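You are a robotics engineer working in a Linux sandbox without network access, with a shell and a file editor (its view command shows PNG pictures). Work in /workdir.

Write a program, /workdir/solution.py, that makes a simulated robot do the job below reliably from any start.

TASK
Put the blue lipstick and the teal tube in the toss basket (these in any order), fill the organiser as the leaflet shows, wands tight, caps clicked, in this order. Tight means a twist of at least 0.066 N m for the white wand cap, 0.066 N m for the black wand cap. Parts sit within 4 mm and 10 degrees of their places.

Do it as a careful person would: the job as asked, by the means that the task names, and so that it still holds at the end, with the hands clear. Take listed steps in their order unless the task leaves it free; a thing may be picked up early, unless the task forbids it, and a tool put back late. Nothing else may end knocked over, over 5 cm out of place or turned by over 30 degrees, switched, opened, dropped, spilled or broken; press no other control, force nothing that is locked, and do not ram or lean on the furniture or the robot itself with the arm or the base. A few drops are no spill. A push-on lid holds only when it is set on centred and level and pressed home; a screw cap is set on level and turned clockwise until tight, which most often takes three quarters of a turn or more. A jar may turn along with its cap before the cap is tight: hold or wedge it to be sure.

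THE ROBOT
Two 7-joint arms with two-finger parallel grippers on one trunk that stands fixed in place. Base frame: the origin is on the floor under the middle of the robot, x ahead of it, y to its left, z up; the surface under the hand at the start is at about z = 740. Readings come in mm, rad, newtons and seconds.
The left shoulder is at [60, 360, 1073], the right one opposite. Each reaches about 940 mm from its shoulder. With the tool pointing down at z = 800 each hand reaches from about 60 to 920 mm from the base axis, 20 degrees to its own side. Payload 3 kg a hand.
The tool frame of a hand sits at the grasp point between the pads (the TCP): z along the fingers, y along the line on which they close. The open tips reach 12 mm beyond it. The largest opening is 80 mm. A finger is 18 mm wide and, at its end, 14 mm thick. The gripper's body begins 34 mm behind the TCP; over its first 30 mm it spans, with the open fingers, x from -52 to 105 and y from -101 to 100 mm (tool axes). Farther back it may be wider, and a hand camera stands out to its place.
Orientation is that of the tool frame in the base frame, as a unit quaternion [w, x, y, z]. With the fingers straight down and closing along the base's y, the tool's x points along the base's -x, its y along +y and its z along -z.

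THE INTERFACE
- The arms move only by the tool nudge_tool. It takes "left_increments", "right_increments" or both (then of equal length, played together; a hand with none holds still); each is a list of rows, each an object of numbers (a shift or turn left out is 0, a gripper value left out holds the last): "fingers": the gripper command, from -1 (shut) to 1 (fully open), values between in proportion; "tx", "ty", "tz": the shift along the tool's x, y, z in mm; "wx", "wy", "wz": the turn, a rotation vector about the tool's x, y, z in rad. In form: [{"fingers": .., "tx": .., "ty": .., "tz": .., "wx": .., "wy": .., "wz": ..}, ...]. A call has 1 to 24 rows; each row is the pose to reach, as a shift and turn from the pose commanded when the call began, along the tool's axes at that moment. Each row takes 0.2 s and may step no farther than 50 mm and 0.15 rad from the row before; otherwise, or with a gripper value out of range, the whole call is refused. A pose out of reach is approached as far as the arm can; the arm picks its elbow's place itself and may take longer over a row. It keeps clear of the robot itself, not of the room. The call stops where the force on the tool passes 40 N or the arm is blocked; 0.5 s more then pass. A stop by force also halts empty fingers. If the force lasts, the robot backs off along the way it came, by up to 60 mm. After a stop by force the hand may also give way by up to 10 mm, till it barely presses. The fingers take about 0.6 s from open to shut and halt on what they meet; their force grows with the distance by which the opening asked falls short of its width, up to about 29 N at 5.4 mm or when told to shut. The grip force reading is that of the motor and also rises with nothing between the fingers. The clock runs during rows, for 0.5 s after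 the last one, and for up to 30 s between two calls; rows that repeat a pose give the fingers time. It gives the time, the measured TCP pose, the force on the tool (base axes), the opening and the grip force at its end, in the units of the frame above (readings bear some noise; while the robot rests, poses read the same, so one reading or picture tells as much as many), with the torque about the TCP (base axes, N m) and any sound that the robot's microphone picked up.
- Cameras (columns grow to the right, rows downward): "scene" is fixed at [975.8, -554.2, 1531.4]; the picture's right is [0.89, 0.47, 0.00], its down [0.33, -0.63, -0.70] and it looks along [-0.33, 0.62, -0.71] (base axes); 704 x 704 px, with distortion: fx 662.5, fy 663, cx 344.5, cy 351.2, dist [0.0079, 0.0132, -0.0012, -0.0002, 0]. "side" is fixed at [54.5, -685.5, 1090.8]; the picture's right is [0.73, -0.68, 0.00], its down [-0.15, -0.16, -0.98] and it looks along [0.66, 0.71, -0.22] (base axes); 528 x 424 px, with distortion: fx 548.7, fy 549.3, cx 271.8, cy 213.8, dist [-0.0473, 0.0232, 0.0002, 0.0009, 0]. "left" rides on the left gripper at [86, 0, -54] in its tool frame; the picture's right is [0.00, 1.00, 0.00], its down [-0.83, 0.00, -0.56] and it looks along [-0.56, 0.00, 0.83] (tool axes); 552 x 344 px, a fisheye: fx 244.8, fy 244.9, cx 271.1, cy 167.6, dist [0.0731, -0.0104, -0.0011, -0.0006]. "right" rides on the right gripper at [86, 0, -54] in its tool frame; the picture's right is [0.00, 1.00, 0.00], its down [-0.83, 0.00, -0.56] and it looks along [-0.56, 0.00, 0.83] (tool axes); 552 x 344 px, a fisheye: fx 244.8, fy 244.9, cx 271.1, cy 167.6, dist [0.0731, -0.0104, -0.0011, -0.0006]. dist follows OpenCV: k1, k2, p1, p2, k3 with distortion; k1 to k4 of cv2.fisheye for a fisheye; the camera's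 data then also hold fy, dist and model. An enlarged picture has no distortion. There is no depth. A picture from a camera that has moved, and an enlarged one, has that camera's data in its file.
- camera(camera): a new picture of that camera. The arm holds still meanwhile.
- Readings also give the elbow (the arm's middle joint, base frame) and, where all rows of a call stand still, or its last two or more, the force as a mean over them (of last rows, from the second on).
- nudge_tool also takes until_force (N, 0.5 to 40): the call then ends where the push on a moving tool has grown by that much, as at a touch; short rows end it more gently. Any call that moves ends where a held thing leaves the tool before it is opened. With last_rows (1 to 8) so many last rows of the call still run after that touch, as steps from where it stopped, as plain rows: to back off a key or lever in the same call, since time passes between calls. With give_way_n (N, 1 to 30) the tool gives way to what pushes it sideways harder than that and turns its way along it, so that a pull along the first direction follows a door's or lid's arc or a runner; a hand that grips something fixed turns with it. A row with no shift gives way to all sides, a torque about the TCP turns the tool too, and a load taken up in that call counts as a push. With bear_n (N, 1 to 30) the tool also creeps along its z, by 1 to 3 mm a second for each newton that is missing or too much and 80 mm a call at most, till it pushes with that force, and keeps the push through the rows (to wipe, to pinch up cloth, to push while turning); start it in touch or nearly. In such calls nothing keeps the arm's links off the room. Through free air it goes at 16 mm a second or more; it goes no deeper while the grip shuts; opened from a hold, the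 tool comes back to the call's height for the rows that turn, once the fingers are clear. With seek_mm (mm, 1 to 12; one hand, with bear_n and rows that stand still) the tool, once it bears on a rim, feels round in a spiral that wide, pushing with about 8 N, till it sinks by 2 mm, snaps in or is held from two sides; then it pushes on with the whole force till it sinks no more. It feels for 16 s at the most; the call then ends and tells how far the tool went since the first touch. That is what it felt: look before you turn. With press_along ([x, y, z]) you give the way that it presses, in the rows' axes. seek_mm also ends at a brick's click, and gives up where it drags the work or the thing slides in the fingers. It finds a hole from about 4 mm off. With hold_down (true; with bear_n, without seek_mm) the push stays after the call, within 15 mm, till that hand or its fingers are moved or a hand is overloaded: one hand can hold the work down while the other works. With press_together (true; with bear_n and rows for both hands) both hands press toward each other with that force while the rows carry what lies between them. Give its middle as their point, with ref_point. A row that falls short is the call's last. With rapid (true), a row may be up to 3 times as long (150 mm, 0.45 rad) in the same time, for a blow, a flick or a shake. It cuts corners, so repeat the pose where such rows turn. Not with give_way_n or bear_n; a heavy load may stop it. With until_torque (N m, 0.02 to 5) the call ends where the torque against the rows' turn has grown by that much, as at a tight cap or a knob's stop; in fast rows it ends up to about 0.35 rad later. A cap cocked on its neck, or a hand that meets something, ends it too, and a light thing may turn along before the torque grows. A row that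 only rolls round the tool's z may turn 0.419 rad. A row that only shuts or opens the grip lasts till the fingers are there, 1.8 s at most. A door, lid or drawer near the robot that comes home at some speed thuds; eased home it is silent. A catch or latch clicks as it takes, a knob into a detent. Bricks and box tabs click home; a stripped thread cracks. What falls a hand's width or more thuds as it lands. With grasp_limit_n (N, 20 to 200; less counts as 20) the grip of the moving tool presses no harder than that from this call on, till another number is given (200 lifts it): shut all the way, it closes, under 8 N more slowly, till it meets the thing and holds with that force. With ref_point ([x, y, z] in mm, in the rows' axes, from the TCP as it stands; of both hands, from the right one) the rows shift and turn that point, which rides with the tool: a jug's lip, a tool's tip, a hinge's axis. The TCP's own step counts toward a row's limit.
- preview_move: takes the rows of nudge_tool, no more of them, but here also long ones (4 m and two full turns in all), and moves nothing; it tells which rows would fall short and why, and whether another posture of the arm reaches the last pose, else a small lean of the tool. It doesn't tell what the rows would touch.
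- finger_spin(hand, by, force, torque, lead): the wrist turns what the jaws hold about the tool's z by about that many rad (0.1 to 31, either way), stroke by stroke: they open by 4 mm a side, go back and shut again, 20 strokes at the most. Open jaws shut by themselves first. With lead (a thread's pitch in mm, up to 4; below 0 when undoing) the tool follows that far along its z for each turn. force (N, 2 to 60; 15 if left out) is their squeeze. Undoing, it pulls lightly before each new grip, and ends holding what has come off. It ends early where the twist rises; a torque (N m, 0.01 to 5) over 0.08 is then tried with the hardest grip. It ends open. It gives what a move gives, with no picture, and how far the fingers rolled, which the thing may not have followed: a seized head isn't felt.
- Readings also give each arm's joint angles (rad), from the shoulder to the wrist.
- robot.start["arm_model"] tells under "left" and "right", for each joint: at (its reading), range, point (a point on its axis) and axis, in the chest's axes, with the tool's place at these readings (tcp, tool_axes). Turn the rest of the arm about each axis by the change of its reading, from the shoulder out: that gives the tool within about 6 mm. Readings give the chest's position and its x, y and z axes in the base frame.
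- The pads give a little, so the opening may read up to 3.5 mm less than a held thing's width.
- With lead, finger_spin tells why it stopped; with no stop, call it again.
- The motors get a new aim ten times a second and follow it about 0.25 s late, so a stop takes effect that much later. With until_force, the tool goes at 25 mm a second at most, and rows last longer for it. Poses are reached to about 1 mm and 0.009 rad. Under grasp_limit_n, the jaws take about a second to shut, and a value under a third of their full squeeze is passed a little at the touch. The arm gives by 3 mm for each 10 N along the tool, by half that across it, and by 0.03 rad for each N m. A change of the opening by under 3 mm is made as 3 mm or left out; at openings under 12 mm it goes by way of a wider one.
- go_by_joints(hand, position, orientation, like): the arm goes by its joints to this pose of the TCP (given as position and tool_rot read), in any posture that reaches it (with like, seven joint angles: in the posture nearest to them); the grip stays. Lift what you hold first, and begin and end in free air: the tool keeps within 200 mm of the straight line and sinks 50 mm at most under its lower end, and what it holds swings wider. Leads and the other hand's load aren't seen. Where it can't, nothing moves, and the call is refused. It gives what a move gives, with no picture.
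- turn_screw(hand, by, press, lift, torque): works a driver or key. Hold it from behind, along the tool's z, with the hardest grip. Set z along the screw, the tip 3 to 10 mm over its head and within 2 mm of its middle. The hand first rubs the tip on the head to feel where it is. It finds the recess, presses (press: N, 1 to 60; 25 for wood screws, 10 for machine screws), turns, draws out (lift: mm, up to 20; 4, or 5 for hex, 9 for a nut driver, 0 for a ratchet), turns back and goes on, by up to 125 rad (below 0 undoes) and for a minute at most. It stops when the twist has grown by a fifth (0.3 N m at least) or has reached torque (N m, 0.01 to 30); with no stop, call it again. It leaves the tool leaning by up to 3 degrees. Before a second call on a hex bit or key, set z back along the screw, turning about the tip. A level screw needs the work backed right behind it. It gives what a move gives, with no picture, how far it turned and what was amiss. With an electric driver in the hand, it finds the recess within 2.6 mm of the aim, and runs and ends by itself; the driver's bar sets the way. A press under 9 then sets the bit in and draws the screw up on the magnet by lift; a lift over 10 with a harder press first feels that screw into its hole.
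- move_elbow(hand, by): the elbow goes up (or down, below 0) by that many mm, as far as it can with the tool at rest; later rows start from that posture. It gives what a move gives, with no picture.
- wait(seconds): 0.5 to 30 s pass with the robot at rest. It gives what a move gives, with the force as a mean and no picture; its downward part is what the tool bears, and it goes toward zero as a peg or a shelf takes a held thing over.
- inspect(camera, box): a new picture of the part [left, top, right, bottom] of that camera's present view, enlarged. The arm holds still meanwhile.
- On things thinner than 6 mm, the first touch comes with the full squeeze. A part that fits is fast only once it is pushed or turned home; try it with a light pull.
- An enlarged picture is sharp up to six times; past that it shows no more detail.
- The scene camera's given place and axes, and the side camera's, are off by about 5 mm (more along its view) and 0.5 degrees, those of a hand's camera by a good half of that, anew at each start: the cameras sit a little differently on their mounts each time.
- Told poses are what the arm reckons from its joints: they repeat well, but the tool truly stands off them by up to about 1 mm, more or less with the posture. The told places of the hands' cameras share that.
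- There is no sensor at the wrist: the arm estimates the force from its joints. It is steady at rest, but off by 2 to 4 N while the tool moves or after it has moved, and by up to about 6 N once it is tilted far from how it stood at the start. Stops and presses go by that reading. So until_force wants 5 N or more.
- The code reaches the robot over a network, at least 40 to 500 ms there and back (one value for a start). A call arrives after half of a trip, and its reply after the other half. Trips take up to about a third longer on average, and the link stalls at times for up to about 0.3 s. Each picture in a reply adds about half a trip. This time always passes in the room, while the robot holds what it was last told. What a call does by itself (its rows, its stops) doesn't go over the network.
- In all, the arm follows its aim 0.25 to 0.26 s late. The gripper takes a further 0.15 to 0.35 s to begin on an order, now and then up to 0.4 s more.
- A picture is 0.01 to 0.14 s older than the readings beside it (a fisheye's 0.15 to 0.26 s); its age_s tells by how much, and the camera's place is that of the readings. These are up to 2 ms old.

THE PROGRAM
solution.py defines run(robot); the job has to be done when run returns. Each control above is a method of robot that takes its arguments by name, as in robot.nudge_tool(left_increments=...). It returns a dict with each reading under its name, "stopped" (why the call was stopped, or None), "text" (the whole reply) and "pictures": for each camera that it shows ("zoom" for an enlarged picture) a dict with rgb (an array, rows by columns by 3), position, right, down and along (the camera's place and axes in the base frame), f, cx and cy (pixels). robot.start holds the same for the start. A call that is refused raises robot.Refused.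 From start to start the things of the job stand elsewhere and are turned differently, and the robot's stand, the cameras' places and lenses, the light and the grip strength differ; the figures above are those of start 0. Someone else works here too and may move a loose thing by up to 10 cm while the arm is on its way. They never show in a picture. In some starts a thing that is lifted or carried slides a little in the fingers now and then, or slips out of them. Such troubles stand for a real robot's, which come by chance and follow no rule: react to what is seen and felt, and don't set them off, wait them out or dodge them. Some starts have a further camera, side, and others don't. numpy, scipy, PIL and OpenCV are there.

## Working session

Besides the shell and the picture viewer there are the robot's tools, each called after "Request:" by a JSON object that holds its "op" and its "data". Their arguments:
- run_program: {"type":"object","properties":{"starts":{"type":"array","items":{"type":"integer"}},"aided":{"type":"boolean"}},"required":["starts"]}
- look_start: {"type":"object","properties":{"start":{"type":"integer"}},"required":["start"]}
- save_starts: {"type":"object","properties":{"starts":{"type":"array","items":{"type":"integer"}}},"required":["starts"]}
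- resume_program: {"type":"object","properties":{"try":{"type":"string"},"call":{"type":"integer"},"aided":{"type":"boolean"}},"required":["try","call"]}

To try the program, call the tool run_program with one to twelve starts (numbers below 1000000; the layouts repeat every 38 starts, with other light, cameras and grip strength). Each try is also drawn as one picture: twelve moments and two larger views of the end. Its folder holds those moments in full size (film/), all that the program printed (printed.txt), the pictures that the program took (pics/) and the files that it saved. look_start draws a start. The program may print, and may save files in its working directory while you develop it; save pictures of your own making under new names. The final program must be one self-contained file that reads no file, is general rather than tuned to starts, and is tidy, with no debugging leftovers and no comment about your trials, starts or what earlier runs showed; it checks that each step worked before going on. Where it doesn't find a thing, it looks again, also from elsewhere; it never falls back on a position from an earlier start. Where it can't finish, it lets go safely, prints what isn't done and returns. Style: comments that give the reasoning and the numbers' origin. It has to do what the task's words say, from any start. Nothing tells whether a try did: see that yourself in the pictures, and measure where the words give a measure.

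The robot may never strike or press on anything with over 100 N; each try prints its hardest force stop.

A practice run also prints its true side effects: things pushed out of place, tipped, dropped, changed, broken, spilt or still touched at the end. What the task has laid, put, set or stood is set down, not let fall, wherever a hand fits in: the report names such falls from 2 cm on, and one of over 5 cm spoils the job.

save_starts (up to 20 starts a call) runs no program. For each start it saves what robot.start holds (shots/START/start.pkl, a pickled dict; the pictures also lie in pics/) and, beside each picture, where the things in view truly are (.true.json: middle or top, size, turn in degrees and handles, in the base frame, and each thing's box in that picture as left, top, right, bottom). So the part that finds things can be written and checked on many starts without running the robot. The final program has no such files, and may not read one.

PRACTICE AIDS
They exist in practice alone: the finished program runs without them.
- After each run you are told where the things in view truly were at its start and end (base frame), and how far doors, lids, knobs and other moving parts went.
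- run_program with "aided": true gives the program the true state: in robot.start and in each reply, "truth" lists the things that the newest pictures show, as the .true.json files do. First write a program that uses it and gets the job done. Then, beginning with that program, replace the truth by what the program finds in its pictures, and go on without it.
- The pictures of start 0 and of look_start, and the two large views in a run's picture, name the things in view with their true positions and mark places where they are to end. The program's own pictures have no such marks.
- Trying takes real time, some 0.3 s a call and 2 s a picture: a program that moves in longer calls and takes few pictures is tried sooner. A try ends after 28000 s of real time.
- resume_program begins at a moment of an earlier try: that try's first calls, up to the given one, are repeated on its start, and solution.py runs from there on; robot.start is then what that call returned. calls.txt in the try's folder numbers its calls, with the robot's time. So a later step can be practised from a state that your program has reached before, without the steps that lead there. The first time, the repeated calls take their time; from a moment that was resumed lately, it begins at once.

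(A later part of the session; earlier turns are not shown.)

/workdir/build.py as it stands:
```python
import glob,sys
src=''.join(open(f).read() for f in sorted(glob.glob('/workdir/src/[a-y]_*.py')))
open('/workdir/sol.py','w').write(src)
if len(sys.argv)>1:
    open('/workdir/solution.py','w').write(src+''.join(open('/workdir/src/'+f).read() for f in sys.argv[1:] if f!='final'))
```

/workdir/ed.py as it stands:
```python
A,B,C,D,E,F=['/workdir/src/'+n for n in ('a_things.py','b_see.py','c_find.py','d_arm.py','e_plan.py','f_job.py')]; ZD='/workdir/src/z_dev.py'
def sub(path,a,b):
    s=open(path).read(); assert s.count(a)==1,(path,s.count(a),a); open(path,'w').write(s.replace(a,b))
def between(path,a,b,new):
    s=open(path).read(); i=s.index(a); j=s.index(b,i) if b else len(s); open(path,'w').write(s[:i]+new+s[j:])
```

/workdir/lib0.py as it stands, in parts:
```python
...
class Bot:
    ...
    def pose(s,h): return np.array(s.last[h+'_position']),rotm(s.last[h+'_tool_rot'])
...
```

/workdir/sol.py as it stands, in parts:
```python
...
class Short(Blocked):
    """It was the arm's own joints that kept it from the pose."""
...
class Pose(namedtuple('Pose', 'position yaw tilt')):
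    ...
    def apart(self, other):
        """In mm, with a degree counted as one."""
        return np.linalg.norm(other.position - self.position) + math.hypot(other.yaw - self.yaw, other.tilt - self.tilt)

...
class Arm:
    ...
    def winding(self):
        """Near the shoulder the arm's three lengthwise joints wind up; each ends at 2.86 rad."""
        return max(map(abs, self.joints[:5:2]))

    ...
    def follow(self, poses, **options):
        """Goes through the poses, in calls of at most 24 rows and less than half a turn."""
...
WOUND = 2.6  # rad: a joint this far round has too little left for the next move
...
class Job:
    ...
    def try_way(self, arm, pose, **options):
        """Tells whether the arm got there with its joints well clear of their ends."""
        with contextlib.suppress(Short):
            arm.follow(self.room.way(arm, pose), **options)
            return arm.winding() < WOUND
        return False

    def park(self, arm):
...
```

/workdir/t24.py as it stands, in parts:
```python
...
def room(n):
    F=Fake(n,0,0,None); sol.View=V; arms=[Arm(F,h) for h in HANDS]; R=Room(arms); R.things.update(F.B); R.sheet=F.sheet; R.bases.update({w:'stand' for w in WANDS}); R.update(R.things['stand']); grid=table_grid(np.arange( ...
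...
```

```bash
cd /workdir && sed -n '/^class Arm/,/    def view/p' solution.py; sed -n '/^class Job/,/    def calibrate/p' solution.py
```

```text
class Arm:
    """One arm with its hand and its camera."""
    STRETCH = 716  # shoulder to wrist: 719 by the arm's model, less a margin from the straight elbow

    def __init__(self, robot, hand):
        self.robot, self.hand, self.side = robot, hand, 1 if hand == 'left' else -1
        start = robot.start
        self.shoulder = start['chest position'] + np.array(start['arm_model'][hand]['point'][0]) @ start['chest axes']
        self.home = Pose(np.array([330, 500 * self.side, 1030.0]), 0, 0)  # out of the other's way
        self.pose, self.clicked = Pose(None, 0.0, 0.0), False
        self.held = None  # the thing in the fingers, as a body in tool axes
        self.slid = 0.0   # how far down it seems to have slid since it was taken
        self.snags = []   # the poses at which it was blocked
        self.read(start)
        self.first_joints = self.joints
        self.mount, self.white = np.zeros(6), np.full(3, 150)
        self.lens = self.view(start['pictures'][hand])

    def read(self, reply):
        w, *xyz = reply[f'{self.hand}_tool_rot']
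        self.axes = Rotation.from_quat([*xyz, w]).as_matrix()
        self.gap = reply[f'{self.hand}_finger_gap']
        yaw = self.pose.yaw + wrap(bearing(self.axes[:, 1]) - 90 - self.pose.yaw)
        self.pose = Pose(np.array(reply[f'{self.hand}_position'], float), yaw, tilt_for(self.axes[2]))
        self.joints = [float(angle) for angle in reply[f'{self.hand}_joint angles']]
        self.force = reply[f'{self.hand}_ft_force'][2]  # its vertical part
        self.clicked |= 'snap' in reply['text']
        if self.held and (self.gap < 2 or 'left the tool' in (reply['stopped'] or '')):
            name, self.held = self.held.name, None
            raise Trouble(f'the {name} slipped out of the fingers')
        return reply

    def winding(self):
        """Near the shoulder the arm's three lengthwise joints wind up; each ends at 2.86 rad."""
        return max(map(abs, self.joints[:5:2]))

    def unwind(self):
        """From high up, where the hand is free to swing, it goes home into a posture like its first.
        The robot may find no way there, so a place farther from the shoulder is tried as well."""
        *xyz, w = Rotation.from_matrix(self.home.axes).as_quat().tolist()
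        for pose in (self.home, self.home.shifted((170, -100 * self.side, 70))):
            with contextlib.suppress(self.robot.Refused):
                reply = self.robot.go_by_joints(hand=self.hand, position=pose.position.tolist(),
                                                orientation=[w, *xyz], like=self.first_joints)
                self.pose = pose
                self.read(reply)
                return self.go(self.home)

    def stretch(self, pose):
        """The wrist is 207 behind the TCP and 88 off the tool's axis, towards the shoulder."""
        line = pose.position - self.shoulder
        along = line @ pose.axes[:, 2]
        return math.hypot(along - 207, math.sqrt(max(line @ line - along ** 2, 0)) - 88)

    def wrist(self, pose):
        """The wrist's place, as an upright pose whose x points to the shoulder."""
        line, axis = self.shoulder - pose.position, pose.axes[:, 2]
        return Pose(pose.position - 207 * axis + 88 * unit(line - (line @ axis) * axis), bearing(-line), 0)

    def bend(self, pose):
        """The sine of how far the hand is bent down from the forearm, with the elbow up; half of a
        bend to the side counts too. Below 0 the wrist tends to wind up, and at -0.45 it is at its end.
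        The links are 327 and 393 long, and the forearm's axis points 12 degrees below its link."""
        line = self.wrist(pose).position - self.shoulder
        span, ahead = np.linalg.norm(line), unit(line * (1, 1, 0))
        at_wrist = math.acos(min(1, (span ** 2 + 393 ** 2 - 327 ** 2) / (2 * 393 * span)))
        slope = math.asin(line[2] / span) - at_wrist - math.radians(12)
        x, y, z = pose.axes[:, 2]
        return ((x * ahead[0] + y * ahead[1]) * math.sin(slope) - z * math.cos(slope)
                + abs(x * ahead[1] - y * ahead[0]) / 2)

    def twist(self, pose):
        """How far the last joint is from the middle of its range, which is 164 degrees either
        way. That middle lies 45 degrees inward of the way the arm points."""
        return pose.yaw - bearing(pose.position - self.shoulder) + 45 * self.side

    def leeway(self, pose):
        """How much farther it could go: outwards, and across towards the other hand at its home."""
        return min(self.STRETCH - self.stretch(pose), 270 + self.side * pose.position[1])

    def reaches(self, pose):
        return (abs(pose.tilt) < MAX_TILT and abs(self.twist(pose)) < 158
                and self.stretch(pose) > 260 and self.leeway(pose) > 0)

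    def send(self, shifts, turns, **options):
        """Shifts (base axes) and turns (tool axes) are counted from the measured pose, so each
        move also takes out what the one before it missed."""
        rows = [dict(zip(('tx', 'ty', 'tz', 'wx', 'wy', 'wz'), map(float, (*shift @ self.axes, *rotation))))
                for shift, rotation in zip(shifts, turns)]
        return self.read(self.robot.nudge_tool(**{f'{self.hand}_increments': rows}, **options))

    def relative(self, start, poses, **options):
        """Moves as from `start` through the poses. Counted from a pose that it was sent to, the
        arm doesn't press ever harder against a thing that keeps it from getting there."""
        return self.send([p.position - start.position for p in poses],
                         [Rotation.from_matrix(start.axes.T @ p.axes).as_rotvec() for p in poses], **options)

    def follow(self, poses, **options):
        """Goes through the poses, in calls of at most 24 rows and less than half a turn."""
        while True:
            poses = self.pose.towards(poses[0]) + poses[1:]
            rows = list(itertools.takewhile(lambda p: abs(p.yaw - self.pose.yaw) < 165, poses[:24]))
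            reply = self.send([p.position - self.pose.position for p in rows],
                              [Rotation.from_matrix(self.axes.T @ p.axes).as_rotvec() for p in rows], **options)
            if reply['stopped']:
                raise Blocked(f"a move was stopped: {reply['stopped']}")
            if self.pose.apart(rows[-1]) > 6:
                self.settle()
                if self.pose.apart(rows[-1]) > 6:
                    raise Short(f'the {self.hand} arm fell short of a pose')
            poses = poses[len(rows):]
            if not poses:
                return

    def go(self, pose, step=45, angle=7.5, **options):
        self.follow(self.pose.towards(pose, step, angle), **options)

    def slide(self, shift, step, **options):
        """A straight move that leaves the orientation alone."""
        count = min(24, int(np.linalg.norm(shift) / step) + 1)
        return self.send([shift * (i + 1) / count for i in range(count)], np.zeros((count, 3)), **options)

    def rise_to(self, z):
        if self.slide(max(z - self.pose.position[2], 1) * Z, 10)['stopped']:
            raise Trouble(f'the {self.hand} hand is held back')

    def set_gap(self, gap, **options):
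        rows = [{'fingers': min(gap, 80) / 40 - 1}, {}, {}]
        return self.read(self.robot.nudge_tool(**{f'{self.hand}_increments': rows}, **options))

    def settle(self):
        """A picture is older than the pose told with it, so the arm must have come to rest."""
        for _ in range(8):
            before = self.pose.position
            reply = self.read(self.robot.wait(seconds=0.5))
            if np.linalg.norm(self.pose.position - before) < 0.25:
                break
        return reply

    def view(self, picture):
class Job:
    def __init__(self, robot):
        self.failures = Trouble, robot.Refused
        self.arms = [Arm(robot, hand) for hand in HANDS]
        self.active = self.arms[0]
        self.room = Room(self.arms)
        self.things = self.room.things
        self.unsure = True     # the table has to be looked over before the next step
        self.surveys = 0
        self.earlier = []      # the first survey, with all known things masked
        self.dragged = False
        self.seat = None       # the goal at which the held thing rests already
        self.doubted = set()   # the things whose place once didn't show from above it
        self.turned = dict.fromkeys(WANDS, 0.0)
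        self.fastened = set()  # the wands that are tight and the caps that have clicked
        self.done = []

    # ------------------------------------------------------------------------- moving
    def try_way(self, arm, pose, **options):
        """Tells whether the arm got there with its joints well clear of their ends."""
        with contextlib.suppress(Short):
            arm.follow(self.room.way(arm, pose), **options)
            return arm.winding() < WOUND
        return False

    def park(self, arm):
        stuck = arm.pose.apart(arm.home) > 20 and not self.try_way(arm, arm.home)
        if stuck:
            arm.rise_to(arm.home.position[2])
        if stuck or arm.winding() > 1.3:
            arm.unwind()
        if arm.pose.apart(arm.home) > 20:
            raise Trouble(f'the {arm.hand} arm does not get out of the way')

    def travel(self, arm, pose, **options):
        """One arm works at a time, while the other waits at its home. An arm that has wound up
        goes by way of its home too, to unwind; with a load, only when it must."""
        for other in self.arms:
            if other is not arm:
                self.park(other)
        self.active = arm
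        if arm.winding() > 1.5 and not arm.held and arm.pose.apart(pose) > 100:
            self.park(arm)
        if not self.try_way(arm, pose, **options):
            self.park(arm)
            arm.follow(self.room.way(arm, pose))

    # ------------------------------------------------------------------------- finding
    def survey(self):
        """Pictures of the whole table, for each arm. Each survey is taken from other places."""
        shift = np.array(((0, 0), (-50, 55), (-25, -55))[self.surveys % 3])
        self.surveys += 1
        views = []
        for arm in self.arms:
            arm.set_gap(80)
            taken = []
            for *place, yaw in SURVEY[arm.hand]:
                self.travel(arm, Pose(np.r_[place + shift, TABLE + 260], yaw, 0))
                taken.append(arm.look())
            # The middle of these pictures is mostly table.
            arm.white = np.median([view.picture['rgb'][60:220:4, 100:450:4] for view in taken], (0, 1, 2))
            views.append([View(view.picture, view.tool, arm.white, arm.mount) for view in taken])
        return views

    def calibrate(self, arm, organiser):
```

```bash
cd /workdir && sed -n 836,895p runs/042_start227/calls.txt | awk '{printf "%s:%s:%s ", $1,$2,$4}'; echo; grep -h "unwind" runs/*/log.txt | wc -l; grep -l "does not get out" runs/*/log.txt; grep -c "fell short" runs/0[2-4]*/log.txt | grep -v ":0"; sed -n '/    def way(self/,/    def [a-z_]*(self/p' solution.py; grep -n "WOUND" solution.py; sed -n '/^class Pose/,/^def tilt_for/p' solution.py;  sed -n '/    def cost(self/,/    def [a-z_]*(self/p' solution.py
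```

```text
836:1598.3:nudge_tool 837:1599.5:wait 838:1600.7:nudge_tool 839:1605.4:nudge_tool 840:1606.6:wait 841:1610.1:nudge_tool 842:1611.3:wait 843:1612.2:nudge_tool 844:1613.8:wait 845:1614.7:nudge_tool 846:1618.4:nudge_tool 847:1619.5:wait 848:1621.6:nudge_tool 849:1622.8:wait 850:1624.0:wait 851:1624.8:nudge_tool 852:1626.4:wait 853:1627.3:nudge_tool 854:1629.0:nudge_tool 855:1630.2:wait 856:1631.7:nudge_tool 857:1632.8:wait 858:1633.7:nudge_tool 859:1635.2:wait 860:1636.1:nudge_tool 861:1637.7:nudge_tool 862:1638.9:wait 863:1640.3:nudge_tool 864:1641.5:wait 865:1642.4:nudge_tool 866:1643.9:wait 867:1644.8:nudge_tool 868:1646.2:nudge_tool 869:1647.3:wait 870:1648.5:wait 871:1649.8:nudge_tool 872:1651.0:wait 873:1652.2:wait 874:1653.0:nudge_tool 875:1661.6:nudge_tool 876:1662.8:wait 877:1664.5:nudge_tool 878:1668.1:nudge_tool 879:1669.8:nudge_tool 880:1671.0:wait 881:1671.9:nudge_tool 882:1677.0:go_by_joints 883:1677.8:nudge_tool 
180
runs/042_start227/log.txt
runs/023_start22/log.txt:1
runs/023_start36/log.txt:1
runs/024_start26/log.txt:8
runs/025_start35/log.txt:2
runs/025_start42/log.txt:2
runs/025_start44/log.txt:1
runs/025_start48/log.txt:1
runs/025_start49/log.txt:3
runs/026_start14/log.txt:1
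runs/026_start2/log.txt:1
runs/027_start86/log.txt:4
runs/028_start102/log.txt:2
runs/028_start98/log.txt:9
runs/030_start107/log.txt:1
runs/030_start136/log.txt:2
runs/031_start107/log.txt:2
runs/031_start124/log.txt:2
runs/032_start128/log.txt:2
runs/033_start131/log.txt:1
runs/033_start134/log.txt:1
runs/042_start214/log.txt:1
runs/042_start227/log.txt:11
    def way(self, arm, goal):
        """Poses up, across and down: as low as passes all that is known by 20 mm and any small thing
        that has been moved unseen, and drawn back towards the shoulder if there is no room to turn
        the hand where it is."""
        boxes, start = hand_boxes(arm.gap), arm.pose
        if arm.held:
            boxes = np.vstack([boxes, [[arm.held.skin.min(0), arm.held.skin.max(0)]]])
        if start.at_height(0).apart(goal.at_height(0)) < 10:  # a mere correction
            over = goal.at_height(max(start.position[2], goal.position[2]))
            return start.towards(over) + over.towards(goal)
        points, best = self.obstacles(), (-math.inf, None)
        level = TABLE + 105 - min(depths(pose, boxes).min() for pose in (start, goal))
        for back, rise in sorted(itertools.product((0, 60, 140), range(0, 225, 25)), key=sum):
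            ends = [pose.at_height(max(pose.position[2], level + rise)) for pose in (start, goal)]
            drawn = [pose.shifted(back * unit((arm.shoulder - pose.position) * (1, 1, 0))) for pose in ends]
            corners = [ends[0], *drawn, ends[1]] if back else ends
            across = [pose for a, b in zip(corners, corners[1:]) for pose in a.towards(b, 20, 10)]
            room = min(20, 3 * (arm.STRETCH + 10 - max(map(arm.stretch, across))))
            for pose in across:
                if room > best[0]:
                    room = min(room, clearances(pose, boxes, points).min(),
                               max(8, clearances(pose, boxes, self.clutter).min()))
            if room > best[0]:
                best = room, [start, *corners, goal]
            if room >= 20:
                break
        if best[0] < 3:
            raise Trouble('there is no clear way for the hand')
        # The arm cuts corners, so each is held for one more row.
        return [pose for a, b in zip(best[1], best[1][1:]) for pose in a.towards(b) + [b]]


# ----------------------------------------------------------------------------- the job
# Where the hands look from, as (x, y, yaw) at 260 over the table. Between them they see every
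# part of the table from several sides, and past the hand's own fingers.
SURVEY = {'left': ((470, 130, 0), (700, 130, 0), (750, 330, -90), (750, 330, 90), (700, 440, 0), (470, 440, 0)),
          'right': ((470, -270, 0), (700, -270, 0), (750, -150, -90), (750, -150, 90), (700, -30, 0), (470, -30, 0))}
TOUCH = 6    # N: the lightest touch that stands out of the force reading's noise
HIGH = 125   # a foot this far over the table passes over the filled organiser (111)
WOUND = 2.6  # rad: a joint this far round has too little left for the next move
PITCH = 2.4  # of the wands' thread
PLAY = 19    # a bottle can turn this far in its cell, either way
SURE = 0.48  # a survey shows about two thirds of a thing's edges, and a third by chance
FAINT = 0.41  # from close, chance gives up to this share
# Where a thing catches on a rim it is tried beside that place, in steps about as wide as its
# play: farther along the camera's sight, since a picture tells that direction least well.
PROBES = ((0, 0), (0.9, 0), (-0.9, 0), (0.45, 0.8), (-0.45, -0.8), (0.45, -0.8), (-0.45, 0.8),
          (1.8, 0), (-1.8, 0), (0, 1.6), (0, -1.6), (2.7, 0), (-2.7, 0))


class Job:
    def __init__(self, robot):
1624:WOUND = 2.6  # rad: a joint this far round has too little left for the next move
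1657:            return arm.winding() < WOUND
class Pose(namedtuple('Pose', 'position yaw tilt')):
    def axes(self):
        return turn(Z, self.yaw) @ np.diag([-1.0, 1, -1]) @ turn(Y, -self.tilt)

    def shifted(self, shift):
        return Pose(self.position + shift, self.yaw, self.tilt)

    def at_height(self, z):
        return self.shifted((z - self.position[2]) * Z)

    def apart(self, other):
        """In mm, with a degree counted as one."""
        return np.linalg.norm(other.position - self.position) + math.hypot(other.yaw - self.yaw, other.tilt - self.tilt)

    def towards(self, other, step=45, angle=7.5):
        """Poses on the way to the other; the steps keep under a row's 50 mm and 0.15 rad."""
        count = max(1, math.ceil(max(np.linalg.norm(other.position - self.position) / step,
                                     math.hypot(other.yaw - self.yaw, other.tilt - self.tilt) / angle)))
        return [Pose(*(a + (b - a) * i / count for a, b in zip(self, other))) for i in range(1, count + 1)]


MAX_TILT = 52  # beyond this the hand's body comes lower than its fingers


def tilt_for(up):
    def cost(self, arm, pose, gap, points, watched, slack=0):
        """Infinite if the pose is out of reach or the hand would touch something; else it grows
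        as clearance and reach run short, or if the camera's sight of `watched` is blocked.
        The hand comes straight down, so only its lowest pose needs to be checked."""
        if not (arm.reaches(pose) and arm.reaches(pose.shifted(110 * Z))) or (bend := arm.bend(pose)) < -0.36:
            return math.inf
        boxes = hand_boxes(gap)
        room = clearances(pose, boxes, points) + slack
        fingers, rest = room[:6].min(), room[6:].min()
        if fingers < 0.5 or rest < 2.5 or clearances(arm.wrist(pose), FOREARM, points)[0] < 0:
            return math.inf
        sight = pose.position + pose.axes @ EYE + 35 * Z - watched
        along = np.clip((points - watched) @ sight / (sight @ sight), 0.1, 1)
        blocked = np.linalg.norm(points - watched - along[:, None] * sight, axis=1).min(initial=6) < 6
        clutter = clearances(pose, boxes, self.clutter).min()  # its hull is too big, so it only counts against
        return (2 * math.exp(-fingers / 3) + 3 * math.exp(-rest / 6) + 2 * math.exp(-max(clutter, -10) / 10)
                + 1.8 * math.exp(-arm.leeway(pose) / 20) + 0.5 * math.exp(-bend / 0.17) + blocked
                + abs(pose.tilt) / 100 + (arm.twist(pose) / 180) ** 4
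                + 5 * sum(pose.apart(snag) < 70 for snag in arm.snags))

    def nearby(self, point, *names):
```

```bash
cd /workdir && grep -ln "arm_model" *.py | head; grep -n "arm_model" -A25 mock.py | head -60
```

```text
sol.py
solution.py
```

```bash
cd /workdir && cat > solution.py <<'EOF'
import numpy as np
from scipy.spatial.transform import Rotation
def turn(a,d): return Rotation.from_rotvec(np.array(a)*np.radians(d)).as_matrix()
def quat(yaw,tilt):
    *xyz,w=Rotation.from_matrix(turn((0,0,1),yaw)@np.diag([-1.,1,-1])@turn((0,1,0),-tilt)).as_quat().tolist(); return [w,*xyz]
def run(robot):
    s=robot.start
    print(s['left_position'],s['left_joint angles'],s['left_tool_rot'],s['left_finger_gap'])
    like=[0.176,-0.105,0.133,2.365,0.019,0.883,0.297]
    here=list(s['left_position'])
    for name,p,q,l in (('home',[330,500,1030],quat(0,0),like),('far',[500,400,1100],quat(0,0),like),
                     ('here same',here,list(s['left_tool_rot']),like),('here upright',here,quat(0,0),like),
                     ('here up',[here[0],here[1],1100],quat(0,0),like),('out',[620,300,1000],quat(0,0),like),('home nolike',[330,500,1030],quat(0,0),None)):
        try:
            r=robot.go_by_joints(hand='left',position=p,orientation=q,**({'like':l} if l else {}))
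            print(name,'OK',r['left_joint angles'],r['text'][:300]); break
        except robot.Refused as e:
            print(name,'refused',e)
EOF
```

```text
(no output)
```

Request:
{"op": "resume_program", "data": {"try": "042_start227", "call": 843, "aided": true}}

```text
start 227: the program ran to its end; ended at 1614 s after 7 calls; force stops 0; side effects: kept red is still touched; picture: runs/043_start227/film.png
truly, at the start (base frame, mm): blue lipstick middle [724.0, 88.0, 770.0], turned 2.0 degrees; toss basket top [567.0, -281.0, 742.0], turned 173.0 degrees; teal tube middle [665.0, 192.0, 781.0], turned -99.0 degrees; marble organiser middle [595.0, 57.0, 755.0], turned -90.0 degrees; gold satin lipstick middle [655.0, 359.0, 774.0], turned 72.0 degrees; black satin lipstick middle [481.0, 59.0, 774.0], turned -155.0 degrees; red satin lipstick middle [477.0, 134.0, 774.0], turned 95.0 degrees; green satin lipstick middle [758.0, 24.0, 778.0], turned 82.0 degrees; pink lip cream middle [490.0, -117.0, 773.0], turned -66.0 degrees; orange lip cream middle [605.0, -134.0, 789.0], turned -66.0 degrees; purple lip cream middle [434.0, 108.0, 773.0], turned 125.0 degrees; brown lip cream middle [662.0, -116.0, 789.0], turned -92.0 degrees; gold lipstick cap middle [687.0, 42.0, 762.0], turned 164.0 degrees; black lipstick cap middle [700.0, 360.0, 762.0], turned -51.0 degrees; red lipstick cap middle [694.0, 303.0, 762.0], turned 125.0 degrees; white wand cap middle [714.0, -55.0, 795.0], turned -77.0 degrees
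truly, at the end (base frame, mm): blue lipstick middle [543.0, -279.0, 772.0], turned -39.0 degrees; toss basket top [567.0, -281.0, 742.0], turned 173.0 degrees; teal tube middle [590.0, -285.0, 783.0], turned -60.0 degrees; marble organiser middle [595.0, 57.0, 755.0], turned -90.0 degrees; gold satin lipstick middle [575.0, 117.0, 784.0], turned -80.0 degrees; black satin lipstick middle [574.0, 77.0, 784.0], turned -84.0 degrees; red satin lipstick middle [404.0, 273.0, 959.0], turned -168.0 degrees; green satin lipstick middle [758.0, 24.0, 778.0], turned 82.0 degrees; pink lip cream middle [621.0, 117.0, 783.0], turned -92.0 degrees; orange lip cream middle [621.0, 77.0, 799.0], turned 0.0 degrees; purple lip cream middle [622.0, 37.0, 783.0], turned 180.0 degrees; brown lip cream middle [623.0, -3.0, 799.0], turned -1.0 degrees; gold lipstick cap middle [687.0, 42.0, 762.0], turned 164.0 degrees; black lipstick cap middle [700.0, 360.0, 762.0], turned -51.0 degrees; red lipstick cap middle [694.0, 303.0, 762.0], turned 125.0 degrees; white wand cap middle [621.0, 117.0, 805.0], turned 89.0 degrees
[408.4, 272.8, 976.7] [0.562, -0.112, -0.173, 2.433, 2.847, -0.571, -2.41] [0.149, -0.057, 0.987, 0.006] 13.9
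home refused it found no way there; nothing moved
far refused it found no way there; nothing moved
here same refused it found no way there; nothing moved
here upright refused it found no way there; nothing moved
here up refused it found no way there; nothing moved
out refused it found no way there; nothing moved
home nolike refused it found no way there; nothing moved
```

```bash
cd /workdir && for f in $(grep -l "fell short" runs/02[6-9]*/log.txt runs/03*/log.txt runs/042_start214/log.txt); do echo "== $f"; grep -B2 -A4 "fell short" $f | grep -v examine | sed -e 's/F \[[^]]*\] M [-0-9.]*//' | cut -c1-150; done | head -230
```

```text
== runs/026_start14/log.txt
      #463 l 13 rows   [576.7, 114.2, 889.7] y-0  gap 79.8 J 1.1 -0.5 2.6 -2.0 e1305 
      #464 l 16 rows   [434.5, 336.4, 968.2] y-0  gap 79.8 J -1.8 2.0 2.9 -2.8 e1391 ['left hand out of reach, approached as far as the arm can: row 9
  TROUBLE #465 the left arm fell short of a pose
      #466 l 7 rows   [433.9, 336.1, 970.9] y-0  gap 79.8 J -1.8 2.0 2.8 -2.7 e1391 ['left hand out of reach, approached as far as the arm can: row 1 
  unwind #467 left [-0.499, -0.757, 0.024, 2.855, 0.016, 1.045, -0.489] []
      #468 l 16 rows   [576.8, 114.0, 891.7] y-0  gap 79.8 J -1.8 2.2 -0.2 0.8 e1330 
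      #471 l 16 rows   [329.2, 499.6, 1029.7] y0  gap 79.8 J -0.5 0.0 0.0 -0.5 e1358 
== runs/026_start2/log.txt
      #669 l 3 rows  f=-0.28 [735.4, 34.4, 889.2] y-30  gap 28.9 J 2.8 -2.2 -1.1 0.5 e1198 
      #670 l 13 rows   [762.4, 21.0, 884.8] y-76  gap 28.9 J 2.9 -1.6 -1.5 -0.5 e1075 ['left hand out of reach, approached as far as the arm can: row 
  TROUBLE #672 the left arm fell short of a pose
      #673 l 20 rows   [328.5, 499.6, 1030.4] y0  gap 28.9 J 0.7 -1.0 -1.0 0.4 e1153 
      #674 l 20 rows   [765.1, 17.5, 865.1] y-83  gap 28.9 J 0.5 -0.2 0.3 -1.2 e1187 
      #677 l 1 rows   [767.0, 17.6, 863.4] y-89  gap 28.9 J 0.5 -0.1 0.3 -1.3 e1179 
== runs/027_start86/log.txt
   !! #578 moved teal tube [ 762. -186.  836.] -> [609. -35. 846.] tilt 102 yaw 122.0
   !! #578 moved orange lip cream [600.  29. 789.] -> [604.  32. 789.] tilt 5 yaw -66.0
  TROUBLE #580 the right arm fell short of a pose
      #582 r 3 rows  f=0.25 [595.3, -23.6, 896.9] y30  gap 44.1 J -0.1 0.7 -0.5 0.3 e1302 
      #583 r 5 rows   [593.6, -23.6, 932.6] y30  gap 44.1 J -0.1 0.7 -0.4 0.3 e1317 
   !! #583 moved toss basket [599. -16. 839.] -> [597. -17. 874.] tilt None yaw 28.0
   !! #583 moved teal tube [610. -33. 844.] -> [608. -34. 879.] tilt 100 yaw 122.0
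--
   !! #704 moved teal tube [ 323. -516.  977.] -> [784. -14. 854.] tilt 86 yaw 153.0
   !! #704 moved white wand cap [754. -35. 795.] -> [754. -36. 795.] tilt 4 yaw -104.0
  TROUBLE #712 the right arm fell short of a pose
      #714 r 3 rows  f=0.26 [764.8, -11.6, 900.5] y60  gap 44.1 J 0.5 -0.0 0.3 -0.8 e1233 
      #715 r 4 rows   [762.8, -12.5, 928.7] y60  gap 44.1 J 0.5 -0.0 0.3 -0.8 e1246 
   !! #715 moved toss basket [770.   2. 844.] -> [767.   2. 872.] tilt None yaw 60.0
   !! #715 moved teal tube [781. -19. 848.] -> [778. -20. 876.] tilt 94 yaw 153.0
--
   !! #797 moved teal tube [ 711. -104.  840.] -> [780. -81. 848.] tilt 103 yaw 152.0
   !! #797 moved white wand cap [754. -36. 795.] -> [756. -31. 796.] tilt 6 yaw -106.0
  TROUBLE #805 the right arm fell short of a pose
      #807 r 3 rows  f=0.25 [755.5, -88.3, 897.9] y60  gap 44.1 J 0.2 0.2 -0.2 -0.6 e1230 
      #808 r 5 rows   [754.6, -87.4, 933.1] y60  gap 44.1 J 0.2 0.2 -0.2 -0.6 e1241 
   !! #808 moved toss basket [757. -80. 840.] -> [755. -80. 875.] tilt None yaw 59.0
   !! #808 moved teal tube [781. -79. 845.] -> [779. -79. 880.] tilt 100 yaw 152.0
--
   !! #902 moved teal tube [ 390. -481. 1011.] -> [798.  14. 902.] tilt 119 yaw 114.0
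   !! #902 moved white wand cap [756. -35. 795.] -> [756. -35. 795.] tilt 4 yaw -102.0
  TROUBLE #904 the right arm fell short of a pose
      #908 r 3 rows  f=0.25 [798.1, -26.3, 905.0] y-270  gap 44.4 J 0.1 0.3 0.4 -1.5 e1178 
   !! #908 moved toss basket [796.   9. 865.] -> [793.   4. 855.] tilt None yaw 89.0
   !! #908 moved teal tube [797.  13. 900.] -> [795.  12. 889.] tilt 128 yaw 114.0
      #909 r 4 rows   [796.3, -27.2, 926.9] y-270  gap 44.4 J 0.1 0.3 0.4 -1.5 e1193 
== runs/028_start102/log.txt
      #681 r 24 rows   [407.5, 82.7, 911.9] y63  gap 13.3 J 0.0 1.0 0.3 -0.7 e1333 
      #682 r 3 rows   [407.0, 84.7, 845.9] y63  gap 13.3 J 0.4 0.5 0.0 -0.4 e1300 ['right hand out of reach, approached as far as the arm can: row 2 (
  TROUBLE #683 the right arm fell short of a pose
      #685 r 10 rows   [406.6, 84.0, 940.0] y63  gap 13.3 J 0.1 0.7 -0.1 -0.2 e1358 
  put to None [410.  90. 740.] lean 0
      #686 r 11 rows   [404.4, 86.9, 827.1] y33  gap 13.3 J 1.4 -0.3 0.5 0.1 e1287 
      #687 r 13 rows {'until_force': 6}  [404.3, 86.8, 799.8] y32  gap 13.3 J 1.6 -0.6 0.2 0.6 e1253 ['stopped in row 12 (right hand): the force on th
--
      #886 l 21 rows   [399.7, 21.3, 916.9] y-17  gap 14.1 J 2.0 -1.0 2.9 -2.1 e1345 
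      #887 l 17 rows   [362.1, 285.4, 978.4] y-8  gap 14.1 J 0.7 -0.3 2.9 -2.7 e1398 ['left hand out of reach, approached as far as the arm can: row 9
  TROUBLE #888 the left arm fell short of a pose
      #889 l 6 rows   [362.3, 285.1, 979.3] y-8  gap 14.1 J 0.7 -0.3 2.9 -2.7 e1398 ['left hand out of reach, approached as far as the arm can: row 1 
      #891 l 1 rows   [362.4, 285.0, 980.3] y-8  gap 14.1 J 0.7 -0.3 2.9 -2.7 e1398 
  put to None [410. 100. 740.] lean 0
      #892 l 16 rows   [409.6, 100.7, 821.8] y-77  gap 14.1 J 2.6 -2.0 2.2 -3.1 e1317 
== runs/028_start98/log.txt
      #132 l 15 rows   [387.1, 312.0, 953.7] y-24  gap 24.4 J -1.0 0.9 -2.5 2.1 e1392 ['left hand out of reach, approached as far as the arm can: row 
  TROUBLE #134 the left arm fell short of a pose
      #136 l 3 rows  f=-0.27 [386.9, 312.2, 953.7] y-24  gap 29.5 J -1.0 0.9 -2.5 2.1 e1392 
      #137 l 1 rows   [387.1, 312.1, 954.6] y-24  gap 29.5 J -1.0 0.9 -2.5 2.1 e1392 
      #138 l 3 rows  f=1.00 [387.0, 312.1, 954.6] y-24  gap 80.1 J -1.0 0.9 -2.5 2.1 e1392 
      #139 l 10 rows   [386.0, 314.1, 954.6] y-24  gap 80.1 J -1.0 0.8 -2.5 2.0 e1392 ['left hand out of reach, approached as far as the arm can: row 
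  TROUBLE #140 the left arm fell short of a pose
      #142 l 3 rows  f=1.00 [386.1, 314.1, 954.7] y-24  gap 80.1 J -1.0 0.8 -2.5 2.0 e1392 
      #143 l 1 rows   [386.1, 314.1, 954.7] y-24  gap 80.1 J -1.0 0.8 -2.5 2.0 e1392 
      #144 l 3 rows  f=1.00 [386.1, 314.1, 954.7] y-24  gap 80.1 J -1.0 0.8 -2.5 2.0 e1392 
      #145 l 10 rows   [385.3, 317.4, 955.5] y-23  gap 80.1 J -1.0 0.8 -2.5 2.1 e1393 ['left hand out of reach, approached as far as the arm can: row 
  TROUBLE #146 the left arm fell short of a pose
      #148 l 3 rows  f=1.00 [385.3, 317.3, 955.6] y-23  gap 80.1 J -1.0 0.8 -2.5 2.1 e1392 
      #149 l 1 rows   [385.3, 317.3, 955.6] y-23  gap 80.1 J -1.0 0.8 -2.5 2.1 e1392 
      #150 l 3 rows  f=1.00 [385.3, 317.3, 955.6] y-23  gap 80.1 J -1.0 0.8 -2.5 2.1 e1392 
      #151 l 10 rows   [384.3, 319.3, 955.4] y-23  gap 80.1 J -1.0 0.8 -2.5 2.1 e1393 ['left hand out of reach, approached as far as the arm can: row 
  TROUBLE #152 the left arm fell short of a pose
      #154 l 3 rows  f=1.00 [384.4, 319.3, 955.4] y-23  gap 80.1 J -1.0 0.8 -2.5 2.1 e1393 
      #155 l 1 rows   [384.4, 319.2, 956.6] y-23  gap 80.1 J -1.0 0.8 -2.5 2.1 e1393 
      #156 l 3 rows  f=1.00 [384.4, 319.2, 956.6] y-23  gap 80.1 J -1.0 0.8 -2.5 2.1 e1393 
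      #157 l 10 rows   [383.5, 322.3, 956.4] y-23  gap 80.1 J -1.0 0.8 -2.5 2.1 e1393 ['left hand out of reach, approached as far as the arm can: row 
  TROUBLE #158 the left arm fell short of a pose
      #160 l 3 rows  f=1.00 [383.6, 322.3, 956.4] y-23  gap 80.1 J -1.0 0.8 -2.5 2.1 e1393 
      #161 l 1 rows   [383.5, 322.0, 956.5] y-23  gap 80.1 J -0.9 0.8 -2.5 2.1 e1394 
      #162 l 3 rows  f=1.00 [383.5, 322.3, 956.4] y-23  gap 80.1 J -0.9 0.8 -2.5 2.1 e1394 
      #163 l 10 rows   [382.6, 324.4, 956.4] y-23  gap 80.1 J -0.9 0.8 -2.5 2.1 e1394 ['left hand out of reach, approached as far as the arm can: row 
  TROUBLE #164 the left arm fell short of a pose
      #166 l 3 rows  f=1.00 [382.7, 324.5, 956.4] y-23  gap 80.1 J -0.9 0.8 -2.5 2.1 e1394 
      #167 l 1 rows   [382.6, 324.1, 957.4] y-23  gap 80.1 J -0.9 0.8 -2.5 2.1 e1394 
      #168 l 3 rows  f=1.00 [382.6, 324.1, 957.4] y-23  gap 80.1 J -0.9 0.8 -2.5 2.1 e1394 
      #169 l 10 rows   [381.9, 326.9, 957.5] y-22  gap 80.1 J -0.9 0.7 -2.5 2.1 e1394 ['left hand out of reach, approached as far as the arm can: row 
  TROUBLE #170 the left arm fell short of a pose
      #172 l 3 rows  f=1.00 [381.9, 326.8, 957.5] y-22  gap 80.1 J -0.9 0.7 -2.5 2.1 e1394 
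      #173 l 1 rows   [381.9, 326.8, 957.5] y-22  gap 80.1 J -0.9 0.7 -2.5 2.1 e1394 
      #174 l 3 rows  f=1.00 [381.9, 326.8, 957.5] y-22  gap 80.1 J -0.9 0.7 -2.5 2.1 e1394 
      #175 l 10 rows   [380.9, 329.4, 958.5] y-22  gap 80.1 J -0.9 0.7 -2.5 2.1 e1394 ['left hand out of reach, approached as far as the arm can: row 
  TROUBLE #176 the left arm fell short of a pose
      #178 l 3 rows  f=1.00 [380.9, 329.4, 958.5] y-22  gap 80.1 J -0.9 0.7 -2.5 2.1 e1394 
      #179 l 1 rows   [380.9, 329.4, 958.5] y-22  gap 80.1 J -0.9 0.7 -2.5 2.1 e1394 
      #180 l 10 rows   [380.5, 331.4, 958.5] y-22  gap 80.1 J -0.9 0.7 -2.5 2.0 e1393 ['left hand out of reach, approached as far as the arm can: row 
  TROUBLE #181 the left arm fell short of a pose
END done 0 181 350.6
FINAL [('blue lipstick', [728.0, 338.0, 770.0], 125.0, 0), ('toss basket', None, 26.0, None), ('teal tube', [674.0, 251.0, 781.0], -101.0, 0), ('marbl
== runs/030_start107/log.txt
      #316 l 5 rows   [484.5, 212.2, 889.6] y30  gap 80.1 J 1.6 -1.0 2.9 -1.7 e1310 
      #317 l 13 rows   [395.0, 380.3, 970.0] y12  gap 80.1 J 0.6 -0.5 2.8 -2.6 e1397 ['left hand out of reach, approached as far as the arm can: row 7
  TROUBLE #318 the left arm fell short of a pose
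      #319 l 7 rows   [395.0, 380.7, 972.0] y12  gap 80.1 J 0.6 -0.5 2.8 -2.6 e1397 ['left hand out of reach, approached as far as the arm can: row 1 
  unwind #320 left [-0.251, -0.773, -0.23, 2.854, -0.183, 1.058, -0.33] []
      #321 l 1 rows   [329.8, 500.7, 1030.0] y0  gap 80.1 J -0.3 -0.2 -0.2 -0.3 e1356 
      #322 l 13 rows   [484.5, 212.2, 889.0] y30  gap 80.1 J -1.3 1.6 -1.2 2.1 e1376 
== runs/030_start136/log.txt
      #502 l 18 rows   [551.2, 135.5, 890.1] y-60  gap 79.7 J -0.4 0.6 -2.5 1.6 e1307 
      #505 l 15 rows   [441.0, 317.5, 958.9] y-30  gap 79.7 J 1.6 -1.7 -2.6 2.1 e1389 ['left hand out of reach, approached as far as the arm can: row 
  TROUBLE #506 the left arm fell short of a pose
      #507 l 8 rows   [440.4, 317.1, 960.5] y-30  gap 79.7 J 1.7 -1.8 -2.6 2.0 e1389 ['left hand out of reach, approached as far as the arm can: row 1
  unwind #508 left [-0.499, -0.757, 0.019, 2.855, 0.017, 1.044, -0.494] []
      #509 l 1 rows   [329.8, 500.0, 1029.9] y0  gap 79.7 J -0.5 0.0 0.0 -0.5 e1360 
      #510 l 24 rows   [562.4, 115.4, 907.1] y-158  gap 79.7 J 0.2 0.2 -0.1 -2.2 e1356 
--
      #863 r 24 rows   [331.4, -501.9, 1027.7] y0  gap 24.6 J 0.1 -0.6 -0.5 -0.1 e1332 
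      #864 l 17 rows   [729.6, 176.8, 890.7] y-59  gap 24.6 J 0.1 0.2 -0.1 -0.7 e1275 
  TROUBLE #865 the left arm fell short of a pose
      #866 l 17 rows   [329.6, 498.9, 1029.7] y-0  gap 24.6 J -0.3 -0.1 -0.1 -0.4 e1357 
      #867 l 17 rows   [726.8, 174.1, 890.9] y-60  gap 24.6 J 0.1 0.1 -0.1 -0.7 e1277 
  grip gold lipstick left [726.6 172.9 793. ] yaw -117 tilt -20 cost 0.7
== runs/031_start107/log.txt
      #318 l 6 rows   [483.7, 213.5, 889.5] y30  gap 80.1 J 1.6 -1.0 2.9 -1.7 e1311 
      #319 l 13 rows   [394.1, 380.8, 970.0] y12  gap 80.1 J 0.6 -0.5 2.9 -2.6 e1396 ['left hand out of reach, approached as far as the arm can: row 7
  TROUBLE #320 the left arm fell short of a pose
      #321 l 6 rows   [394.3, 380.6, 971.5] y12  gap 80.1 J 0.6 -0.5 2.9 -2.6 e1397 ['left hand out of reach, approached as far as the arm can: row 1 
  unwind #322 left [-0.253, -0.773, -0.229, 2.852, -0.185, 1.059, -0.328] []
      #323 l 1 rows   [329.7, 500.3, 1029.9] y-0  gap 80.1 J -0.3 -0.2 -0.2 -0.3 e1355 
      #324 l 13 rows   [485.0, 213.5, 890.4] y30  gap 80.1 J -1.2 1.6 -1.1 2.0 e1372 
--
      #484 l 1 rows   [759.7, 179.6, 848.3] y37  gap 28.8 J 1.2 -1.0 0.5 0.9 e1161 
      #485 l 15 rows {'until_force': 8}  [762.7, 177.7, 780.4] y36  gap 28.8 J 1.1 -0.9 0.6 0.9 e1118 
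  TROUBLE #486 the left arm fell short of a pose
      #488 l 3 rows  f=-0.16 [762.6, 177.8, 779.9] y36  gap 33.9 J 1.1 -0.9 0.6 0.9 e1119 
      #489 l 17 rows   [761.5, 178.4, 935.3] y36  gap 33.9 J 1.3 -1.1 0.5 0.8 e1207 
      #490 l 3 rows  f=1.00 [761.6, 178.5, 935.1] y36  gap 80.1 J 1.3 -1.1 0.5 0.8 e1206 
      #491 l 13 rows   [470.3, 129.5, 1000.3] y0  gap 80.1 J 2.4 -2.0 0.4 0.2 e1381 
== runs/031_start124/log.txt
      #450 r 24 rows   [700.7, -90.1, 963.8] y-201  gap 79.9 J 2.7 -1.9 -1.0 -1.9 e1220 
      #451 r 7 rows   [739.0, -51.2, 959.3] y-186  gap 79.9 J 2.9 -1.6 -1.4 -2.1 e1130 ['right hand out of reach, approached as far as the arm can: ro
  TROUBLE #453 the right arm fell short of a pose
      #454 r 24 rows   [364.9, -463.5, 1026.3] y14  gap 79.9 J 0.9 -1.0 -1.0 0.3 e1156 
      #455 r 5 rows   [329.7, -499.8, 1030.9] y0  gap 79.9 J 0.7 -1.0 -1.0 0.4 e1163 
      #456 r 24 rows   [718.9, -74.4, 962.9] y-195  gap 79.9 J 2.7 -1.6 -1.3 -1.9 e1147 
      #457 r 6 rows   [738.8, -50.6, 959.9] y-186  gap 79.9 J 2.9 -1.6 -1.4 -2.1 e1130 ['right hand out of reach, approached as far as the arm can: ro
  TROUBLE #459 the right arm fell short of a pose
      #461 r 3 rows  f=1.00 [739.2, -50.7, 959.9] y-186  gap 79.9 J 2.9 -1.6 -1.4 -2.1 e1130 
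      #462 r 1 rows   [739.4, -50.8, 961.2] y-186  gap 79.9 J 2.9 -1.6 -1.4 -2.1 e1130 
      #463 l 3 rows  f=1.00 [330.2, 500.4, 1028.5] y-0  gap 79.9 J -0.4 -0.1 -0.1 -0.4 e1359 
      #464 r 24 rows   [363.4, -461.1, 1026.5] y14  gap 79.9 J 0.9 -1.0 -1.0 0.3 e1170 
== runs/032_start128/log.txt
      #783 l 24 rows   [527.1, 12.9, 918.3] y6  gap 14.3 J 1.1 -0.3 2.4 -1.5 e1293 
      #784 l 5 rows   [531.1, 11.9, 916.3] y11  gap 14.3 J 1.3 -0.6 2.9 -1.8 e1270 ['left hand out of reach, approached as far as the arm can: row 2 (
  TROUBLE #786 the left arm fell short of a pose
  DROP #786 red lipstick row 7 of 17 from foot [532.3  11.7 863.1] to hand [421.6, 276.7, 975.0]
      #787 l 17 rows   [421.6, 276.7, 975.0] y5  gap 0.0 J 0.8 -0.5 2.8 -2.5 e1393 
   ~~ #787 slid red satin lipstick [  41.8  -11.9 -204.2] tilt 90 expected 18 foot z 924 held 13s
  TROUBLE #787 the red lipstick slipped out of the fingers
--
      #791 l 3 rows  f=1.00 [421.7, 276.7, 976.1] y5  gap 79.8 J 0.8 -0.5 2.8 -2.5 e1394 
      #792 l 11 rows   [419.9, 280.2, 975.5] y5  gap 79.8 J 0.6 -0.3 2.9 -2.5 e1394 ['left hand out of reach, approached as far as the arm can: row 3 
  TROUBLE #793 the left arm fell short of a pose
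      #794 l 6 rows   [419.7, 279.9, 977.9] y5  gap 79.8 J 0.7 -0.3 2.8 -2.5 e1395 ['left hand out of reach, approached as far as the arm can: row 1 (
  unwind #795 left [-0.223, -0.782, -0.264, 2.854, -0.209, 1.059, -0.305] []
      #796 l 1 rows   [330.5, 499.4, 1030.0] y-0  gap 79.8 J -0.2 -0.3 -0.2 -0.3 e1354 
      #797 l 15 rows   [445.4, 75.6, 998.8] y0  gap 79.8 J 0.2 0.4 0.1 0.6 e1395 
== runs/033_start131/log.txt
      #355 l 14 rows   [598.8, 604.5, 890.7] y-0  gap 79.7 J -0.1 -0.3 0.7 -1.0 e1345 
      #358 l 24 rows   [700.4, 518.8, 896.2] y-240  gap 79.7 J 0.7 -1.1 0.4 1.7 e1180 
  TROUBLE #359 the left arm fell short of a pose
      #360 l 23 rows   [331.2, 502.5, 1030.5] y-0  gap 79.7 J 2.1 -2.6 0.5 -0.9 e1331 
  unwind #361 left [-0.497, -0.761, 0.021, 2.859, 0.016, 1.038, -0.489] []
      #362 l 1 rows   [329.8, 499.6, 1029.8] y0  gap 79.7 J -0.5 0.0 0.0 -0.5 e1360 
      #363 l 23 rows   [699.3, 517.3, 890.7] y-240  gap 79.7 J 0.3 -0.5 -0.2 2.1 e1251 
== runs/033_start134/log.txt
  put to purple lip cream [742.3 144.2 765.7] lean 0
      #576 r 14 rows   [737.1, 23.1, 955.2] y-3  gap 18.5 J 2.9 -1.6 -1.8 1.2 e1116 ['right hand out of reach, approached as far as the arm can: row 8
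  TROUBLE #577 the right arm fell short of a pose
      #578 r 20 rows   [329.8, -500.1, 1030.6] y0  gap 18.5 J 0.7 -1.0 -1.0 0.4 e1158 
      #579 r 22 rows   [699.3, 150.8, 948.7] y-10  gap 18.5 J 1.0 -0.5 0.0 0.9 e1201 
== runs/042_start214/log.txt
      #796 l 2 rows {'until_force': 12}  [680.7, -8.2, 879.2] y-44  gap 18.7 J 2.9 -1.6 -1.5 0.3 e1084 ['left hand out of reach, approached as far as 
  TROUBLE #797 the left arm fell short of a pose
      #798 l 20 rows   [328.8, 499.7, 1029.2] y0  gap 18.7 J 0.7 -1.0 -1.0 0.4 e1160 
      #799 l 20 rows   [679.7, -8.0, 869.2] y-44  gap 18.7 J 0.8 -0.3 0.3 -0.4 e1236 
```

Request:
{"op": "save_starts", "data": {"starts": [227]}}

```text
shots/227: start.pkl, pics/000_scene.true.json, pics/000_right.true.json, pics/000_left.true.json, pics/000_side.true.json
```

```bash
cd /workdir && cat > p20.py <<'EOF'
from ed import *
between(F,'    def try_way(self','    def park(self','''    def try_way(self, arm, pose, limit=WOUND, **options):
        """Tells whether the arm got there with no joint wound past the limit. A laden wrist may have
        no other way out of such a posture, so it goes back the way it came."""
        way = self.room.way(arm, pose)
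        with contextlib.suppress(Short):
            arm.follow(way, **options)
            if arm.winding() < limit:
                return True
        if arm.held and arm.winding() > WOUND:
            with contextlib.suppress(Short):
                arm.follow(way[np.argmin([arm.pose.apart(passed) for passed in way])::-1])
        return False

''')
sub(F,'''            self.park(arm)
            arm.follow(self.room.way(arm, pose))
''','''            self.park(arm)
            if not self.try_way(arm, pose, math.inf):
                raise Short(f'the {arm.hand} arm fell short of a pose')
''')
EOF
python p20.py && python build.py final && sed -n '/^class Room/,/    def cost(self/p' solution.py; grep -h -B1 "unwind #" runs/*/log.txt | grep -o "gap [0-9.]*" | awk '{print int($2)}' | sort -n | uniq -c
```

```text
class Room:
    """What is known of the table, and the choice of poses and ways on it."""

    def __init__(self, arms):
        self.arms = arms
        self.things = {}  # name: body, for all that is not in a hand
        self.bases = {}   # name: the name of what it stands in or on
        self.last = {}    # name: the body as it was before it was taken or lost
        self.holes = {}   # wand: the goal that puts it back in the stand
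        self.leaflet = None
        self.sheet = self.clutter = self.clear = np.zeros((0, 3))

    def update(self, body):
        """Notes a thing's new place; what stands in or on it goes along."""
        old, self.things[body.name] = self.things.get(body.name), body
        if self.bases.get(body.name) == 'stand':
            self.holes[body.name] = Goal('stand', body.foot, body.yaw, TABLE + self.things['stand'].height)
        for name in self.contents(body.name):
            self.update(wand_in(body, name) if body.name == 'stand' else
                        self.things[name].moved(body.foot - old.foot, turn(Z, body.yaw - old.yaw), old.foot))

    def renew(self, fit):
        """Takes a survey's word for a big thing only if it is new or has moved: close looks are truer."""
        old = self.things.get(fit.body.name)
        if not old or np.linalg.norm(old.skin - fit.body.skin, axis=1).max() > 6:
            self.update(fit.body)

    def contents(self, name):
        return [part for part, base in self.bases.items() if base == name]

    def forget(self, name):
        self.bases.pop(name, None)
        if name in self.things:
            self.last[name] = self.things.pop(name)

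    def places(self, name):
        """The goals that are meant for a thing, as far as they are ready for it."""
        goals = [self.holes[name]] if name in self.holes else []
        if name in CELLS or BASES[name] in self.bases:
            goals.append(self.goal(name, BASES[name]))
        return goals

    def admit(self, body):
        """Notes a thing that was lost. It may have fallen into one of its places."""
        for goal in self.places(body.name):
            if body.lean < 8 and np.linalg.norm(body.foot - goal.foot) < 4.5:
                self.bases[body.name] = goal.base
        if body.name in TOSS and self.things['basket'].distance(body.middle) < 0:
            self.bases[body.name] = 'basket'
        self.update(body)

    def without(self, *names):
        """A copy to plan in."""
        room = copy.copy(self)
        room.things = {body.name: body for body in self.others(*names)}
        return room

    def loose(self):
        """The names of the things that are in no place meant for them."""
        return [name for name in ORDER if name in self.things and name not in self.bases]

    def others(self, *names):
        return [body for body in self.things.values() if body.name not in names]

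    def obstacles(self, *names):
        return np.vstack([self.sheet] + [body.skin for body in self.others(*names)])

    def goal(self, name, base, lying=False):
        body = self.things[base]
        top = body.foot[2] + body.height
        if base == 'basket' and lying:  # the fingers only fit in at the rim, so it slants with its head on the floor
            return Goal(base, body.point((-38, 0, 3 + KINDS[name].parts[-1].z1 / 2)), body.yaw, top, 120)
        if base == 'basket':
            return Goal(base, body.point((48 * TOSS.index(name) - 24, 0, 2)), None, top)
        if base == 'organiser':
            return Goal(base, body.point((*CELLS[name], CELL_FLOOR)), body.yaw if KINDS[name].period else None, top)
        if name in WANDS:  # square to the row, so that the jaws later open between the rows
            return Goal(base, body.point(SEAT * Z), self.things['organiser'].yaw, top)
        case, sleeve, _ = body.kind.parts
        return Goal(base, body.point(case.z1 * Z), None, body.foot[2] + sleeve.z1)

    def cost(self, arm, pose, gap, points, watched, slack=0):
      1 12
      1 16
      1 18
      5 19
     21 20
      2 23
     27 24
      7 25
      3 27
      2 30
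     59 79
     50 80
```

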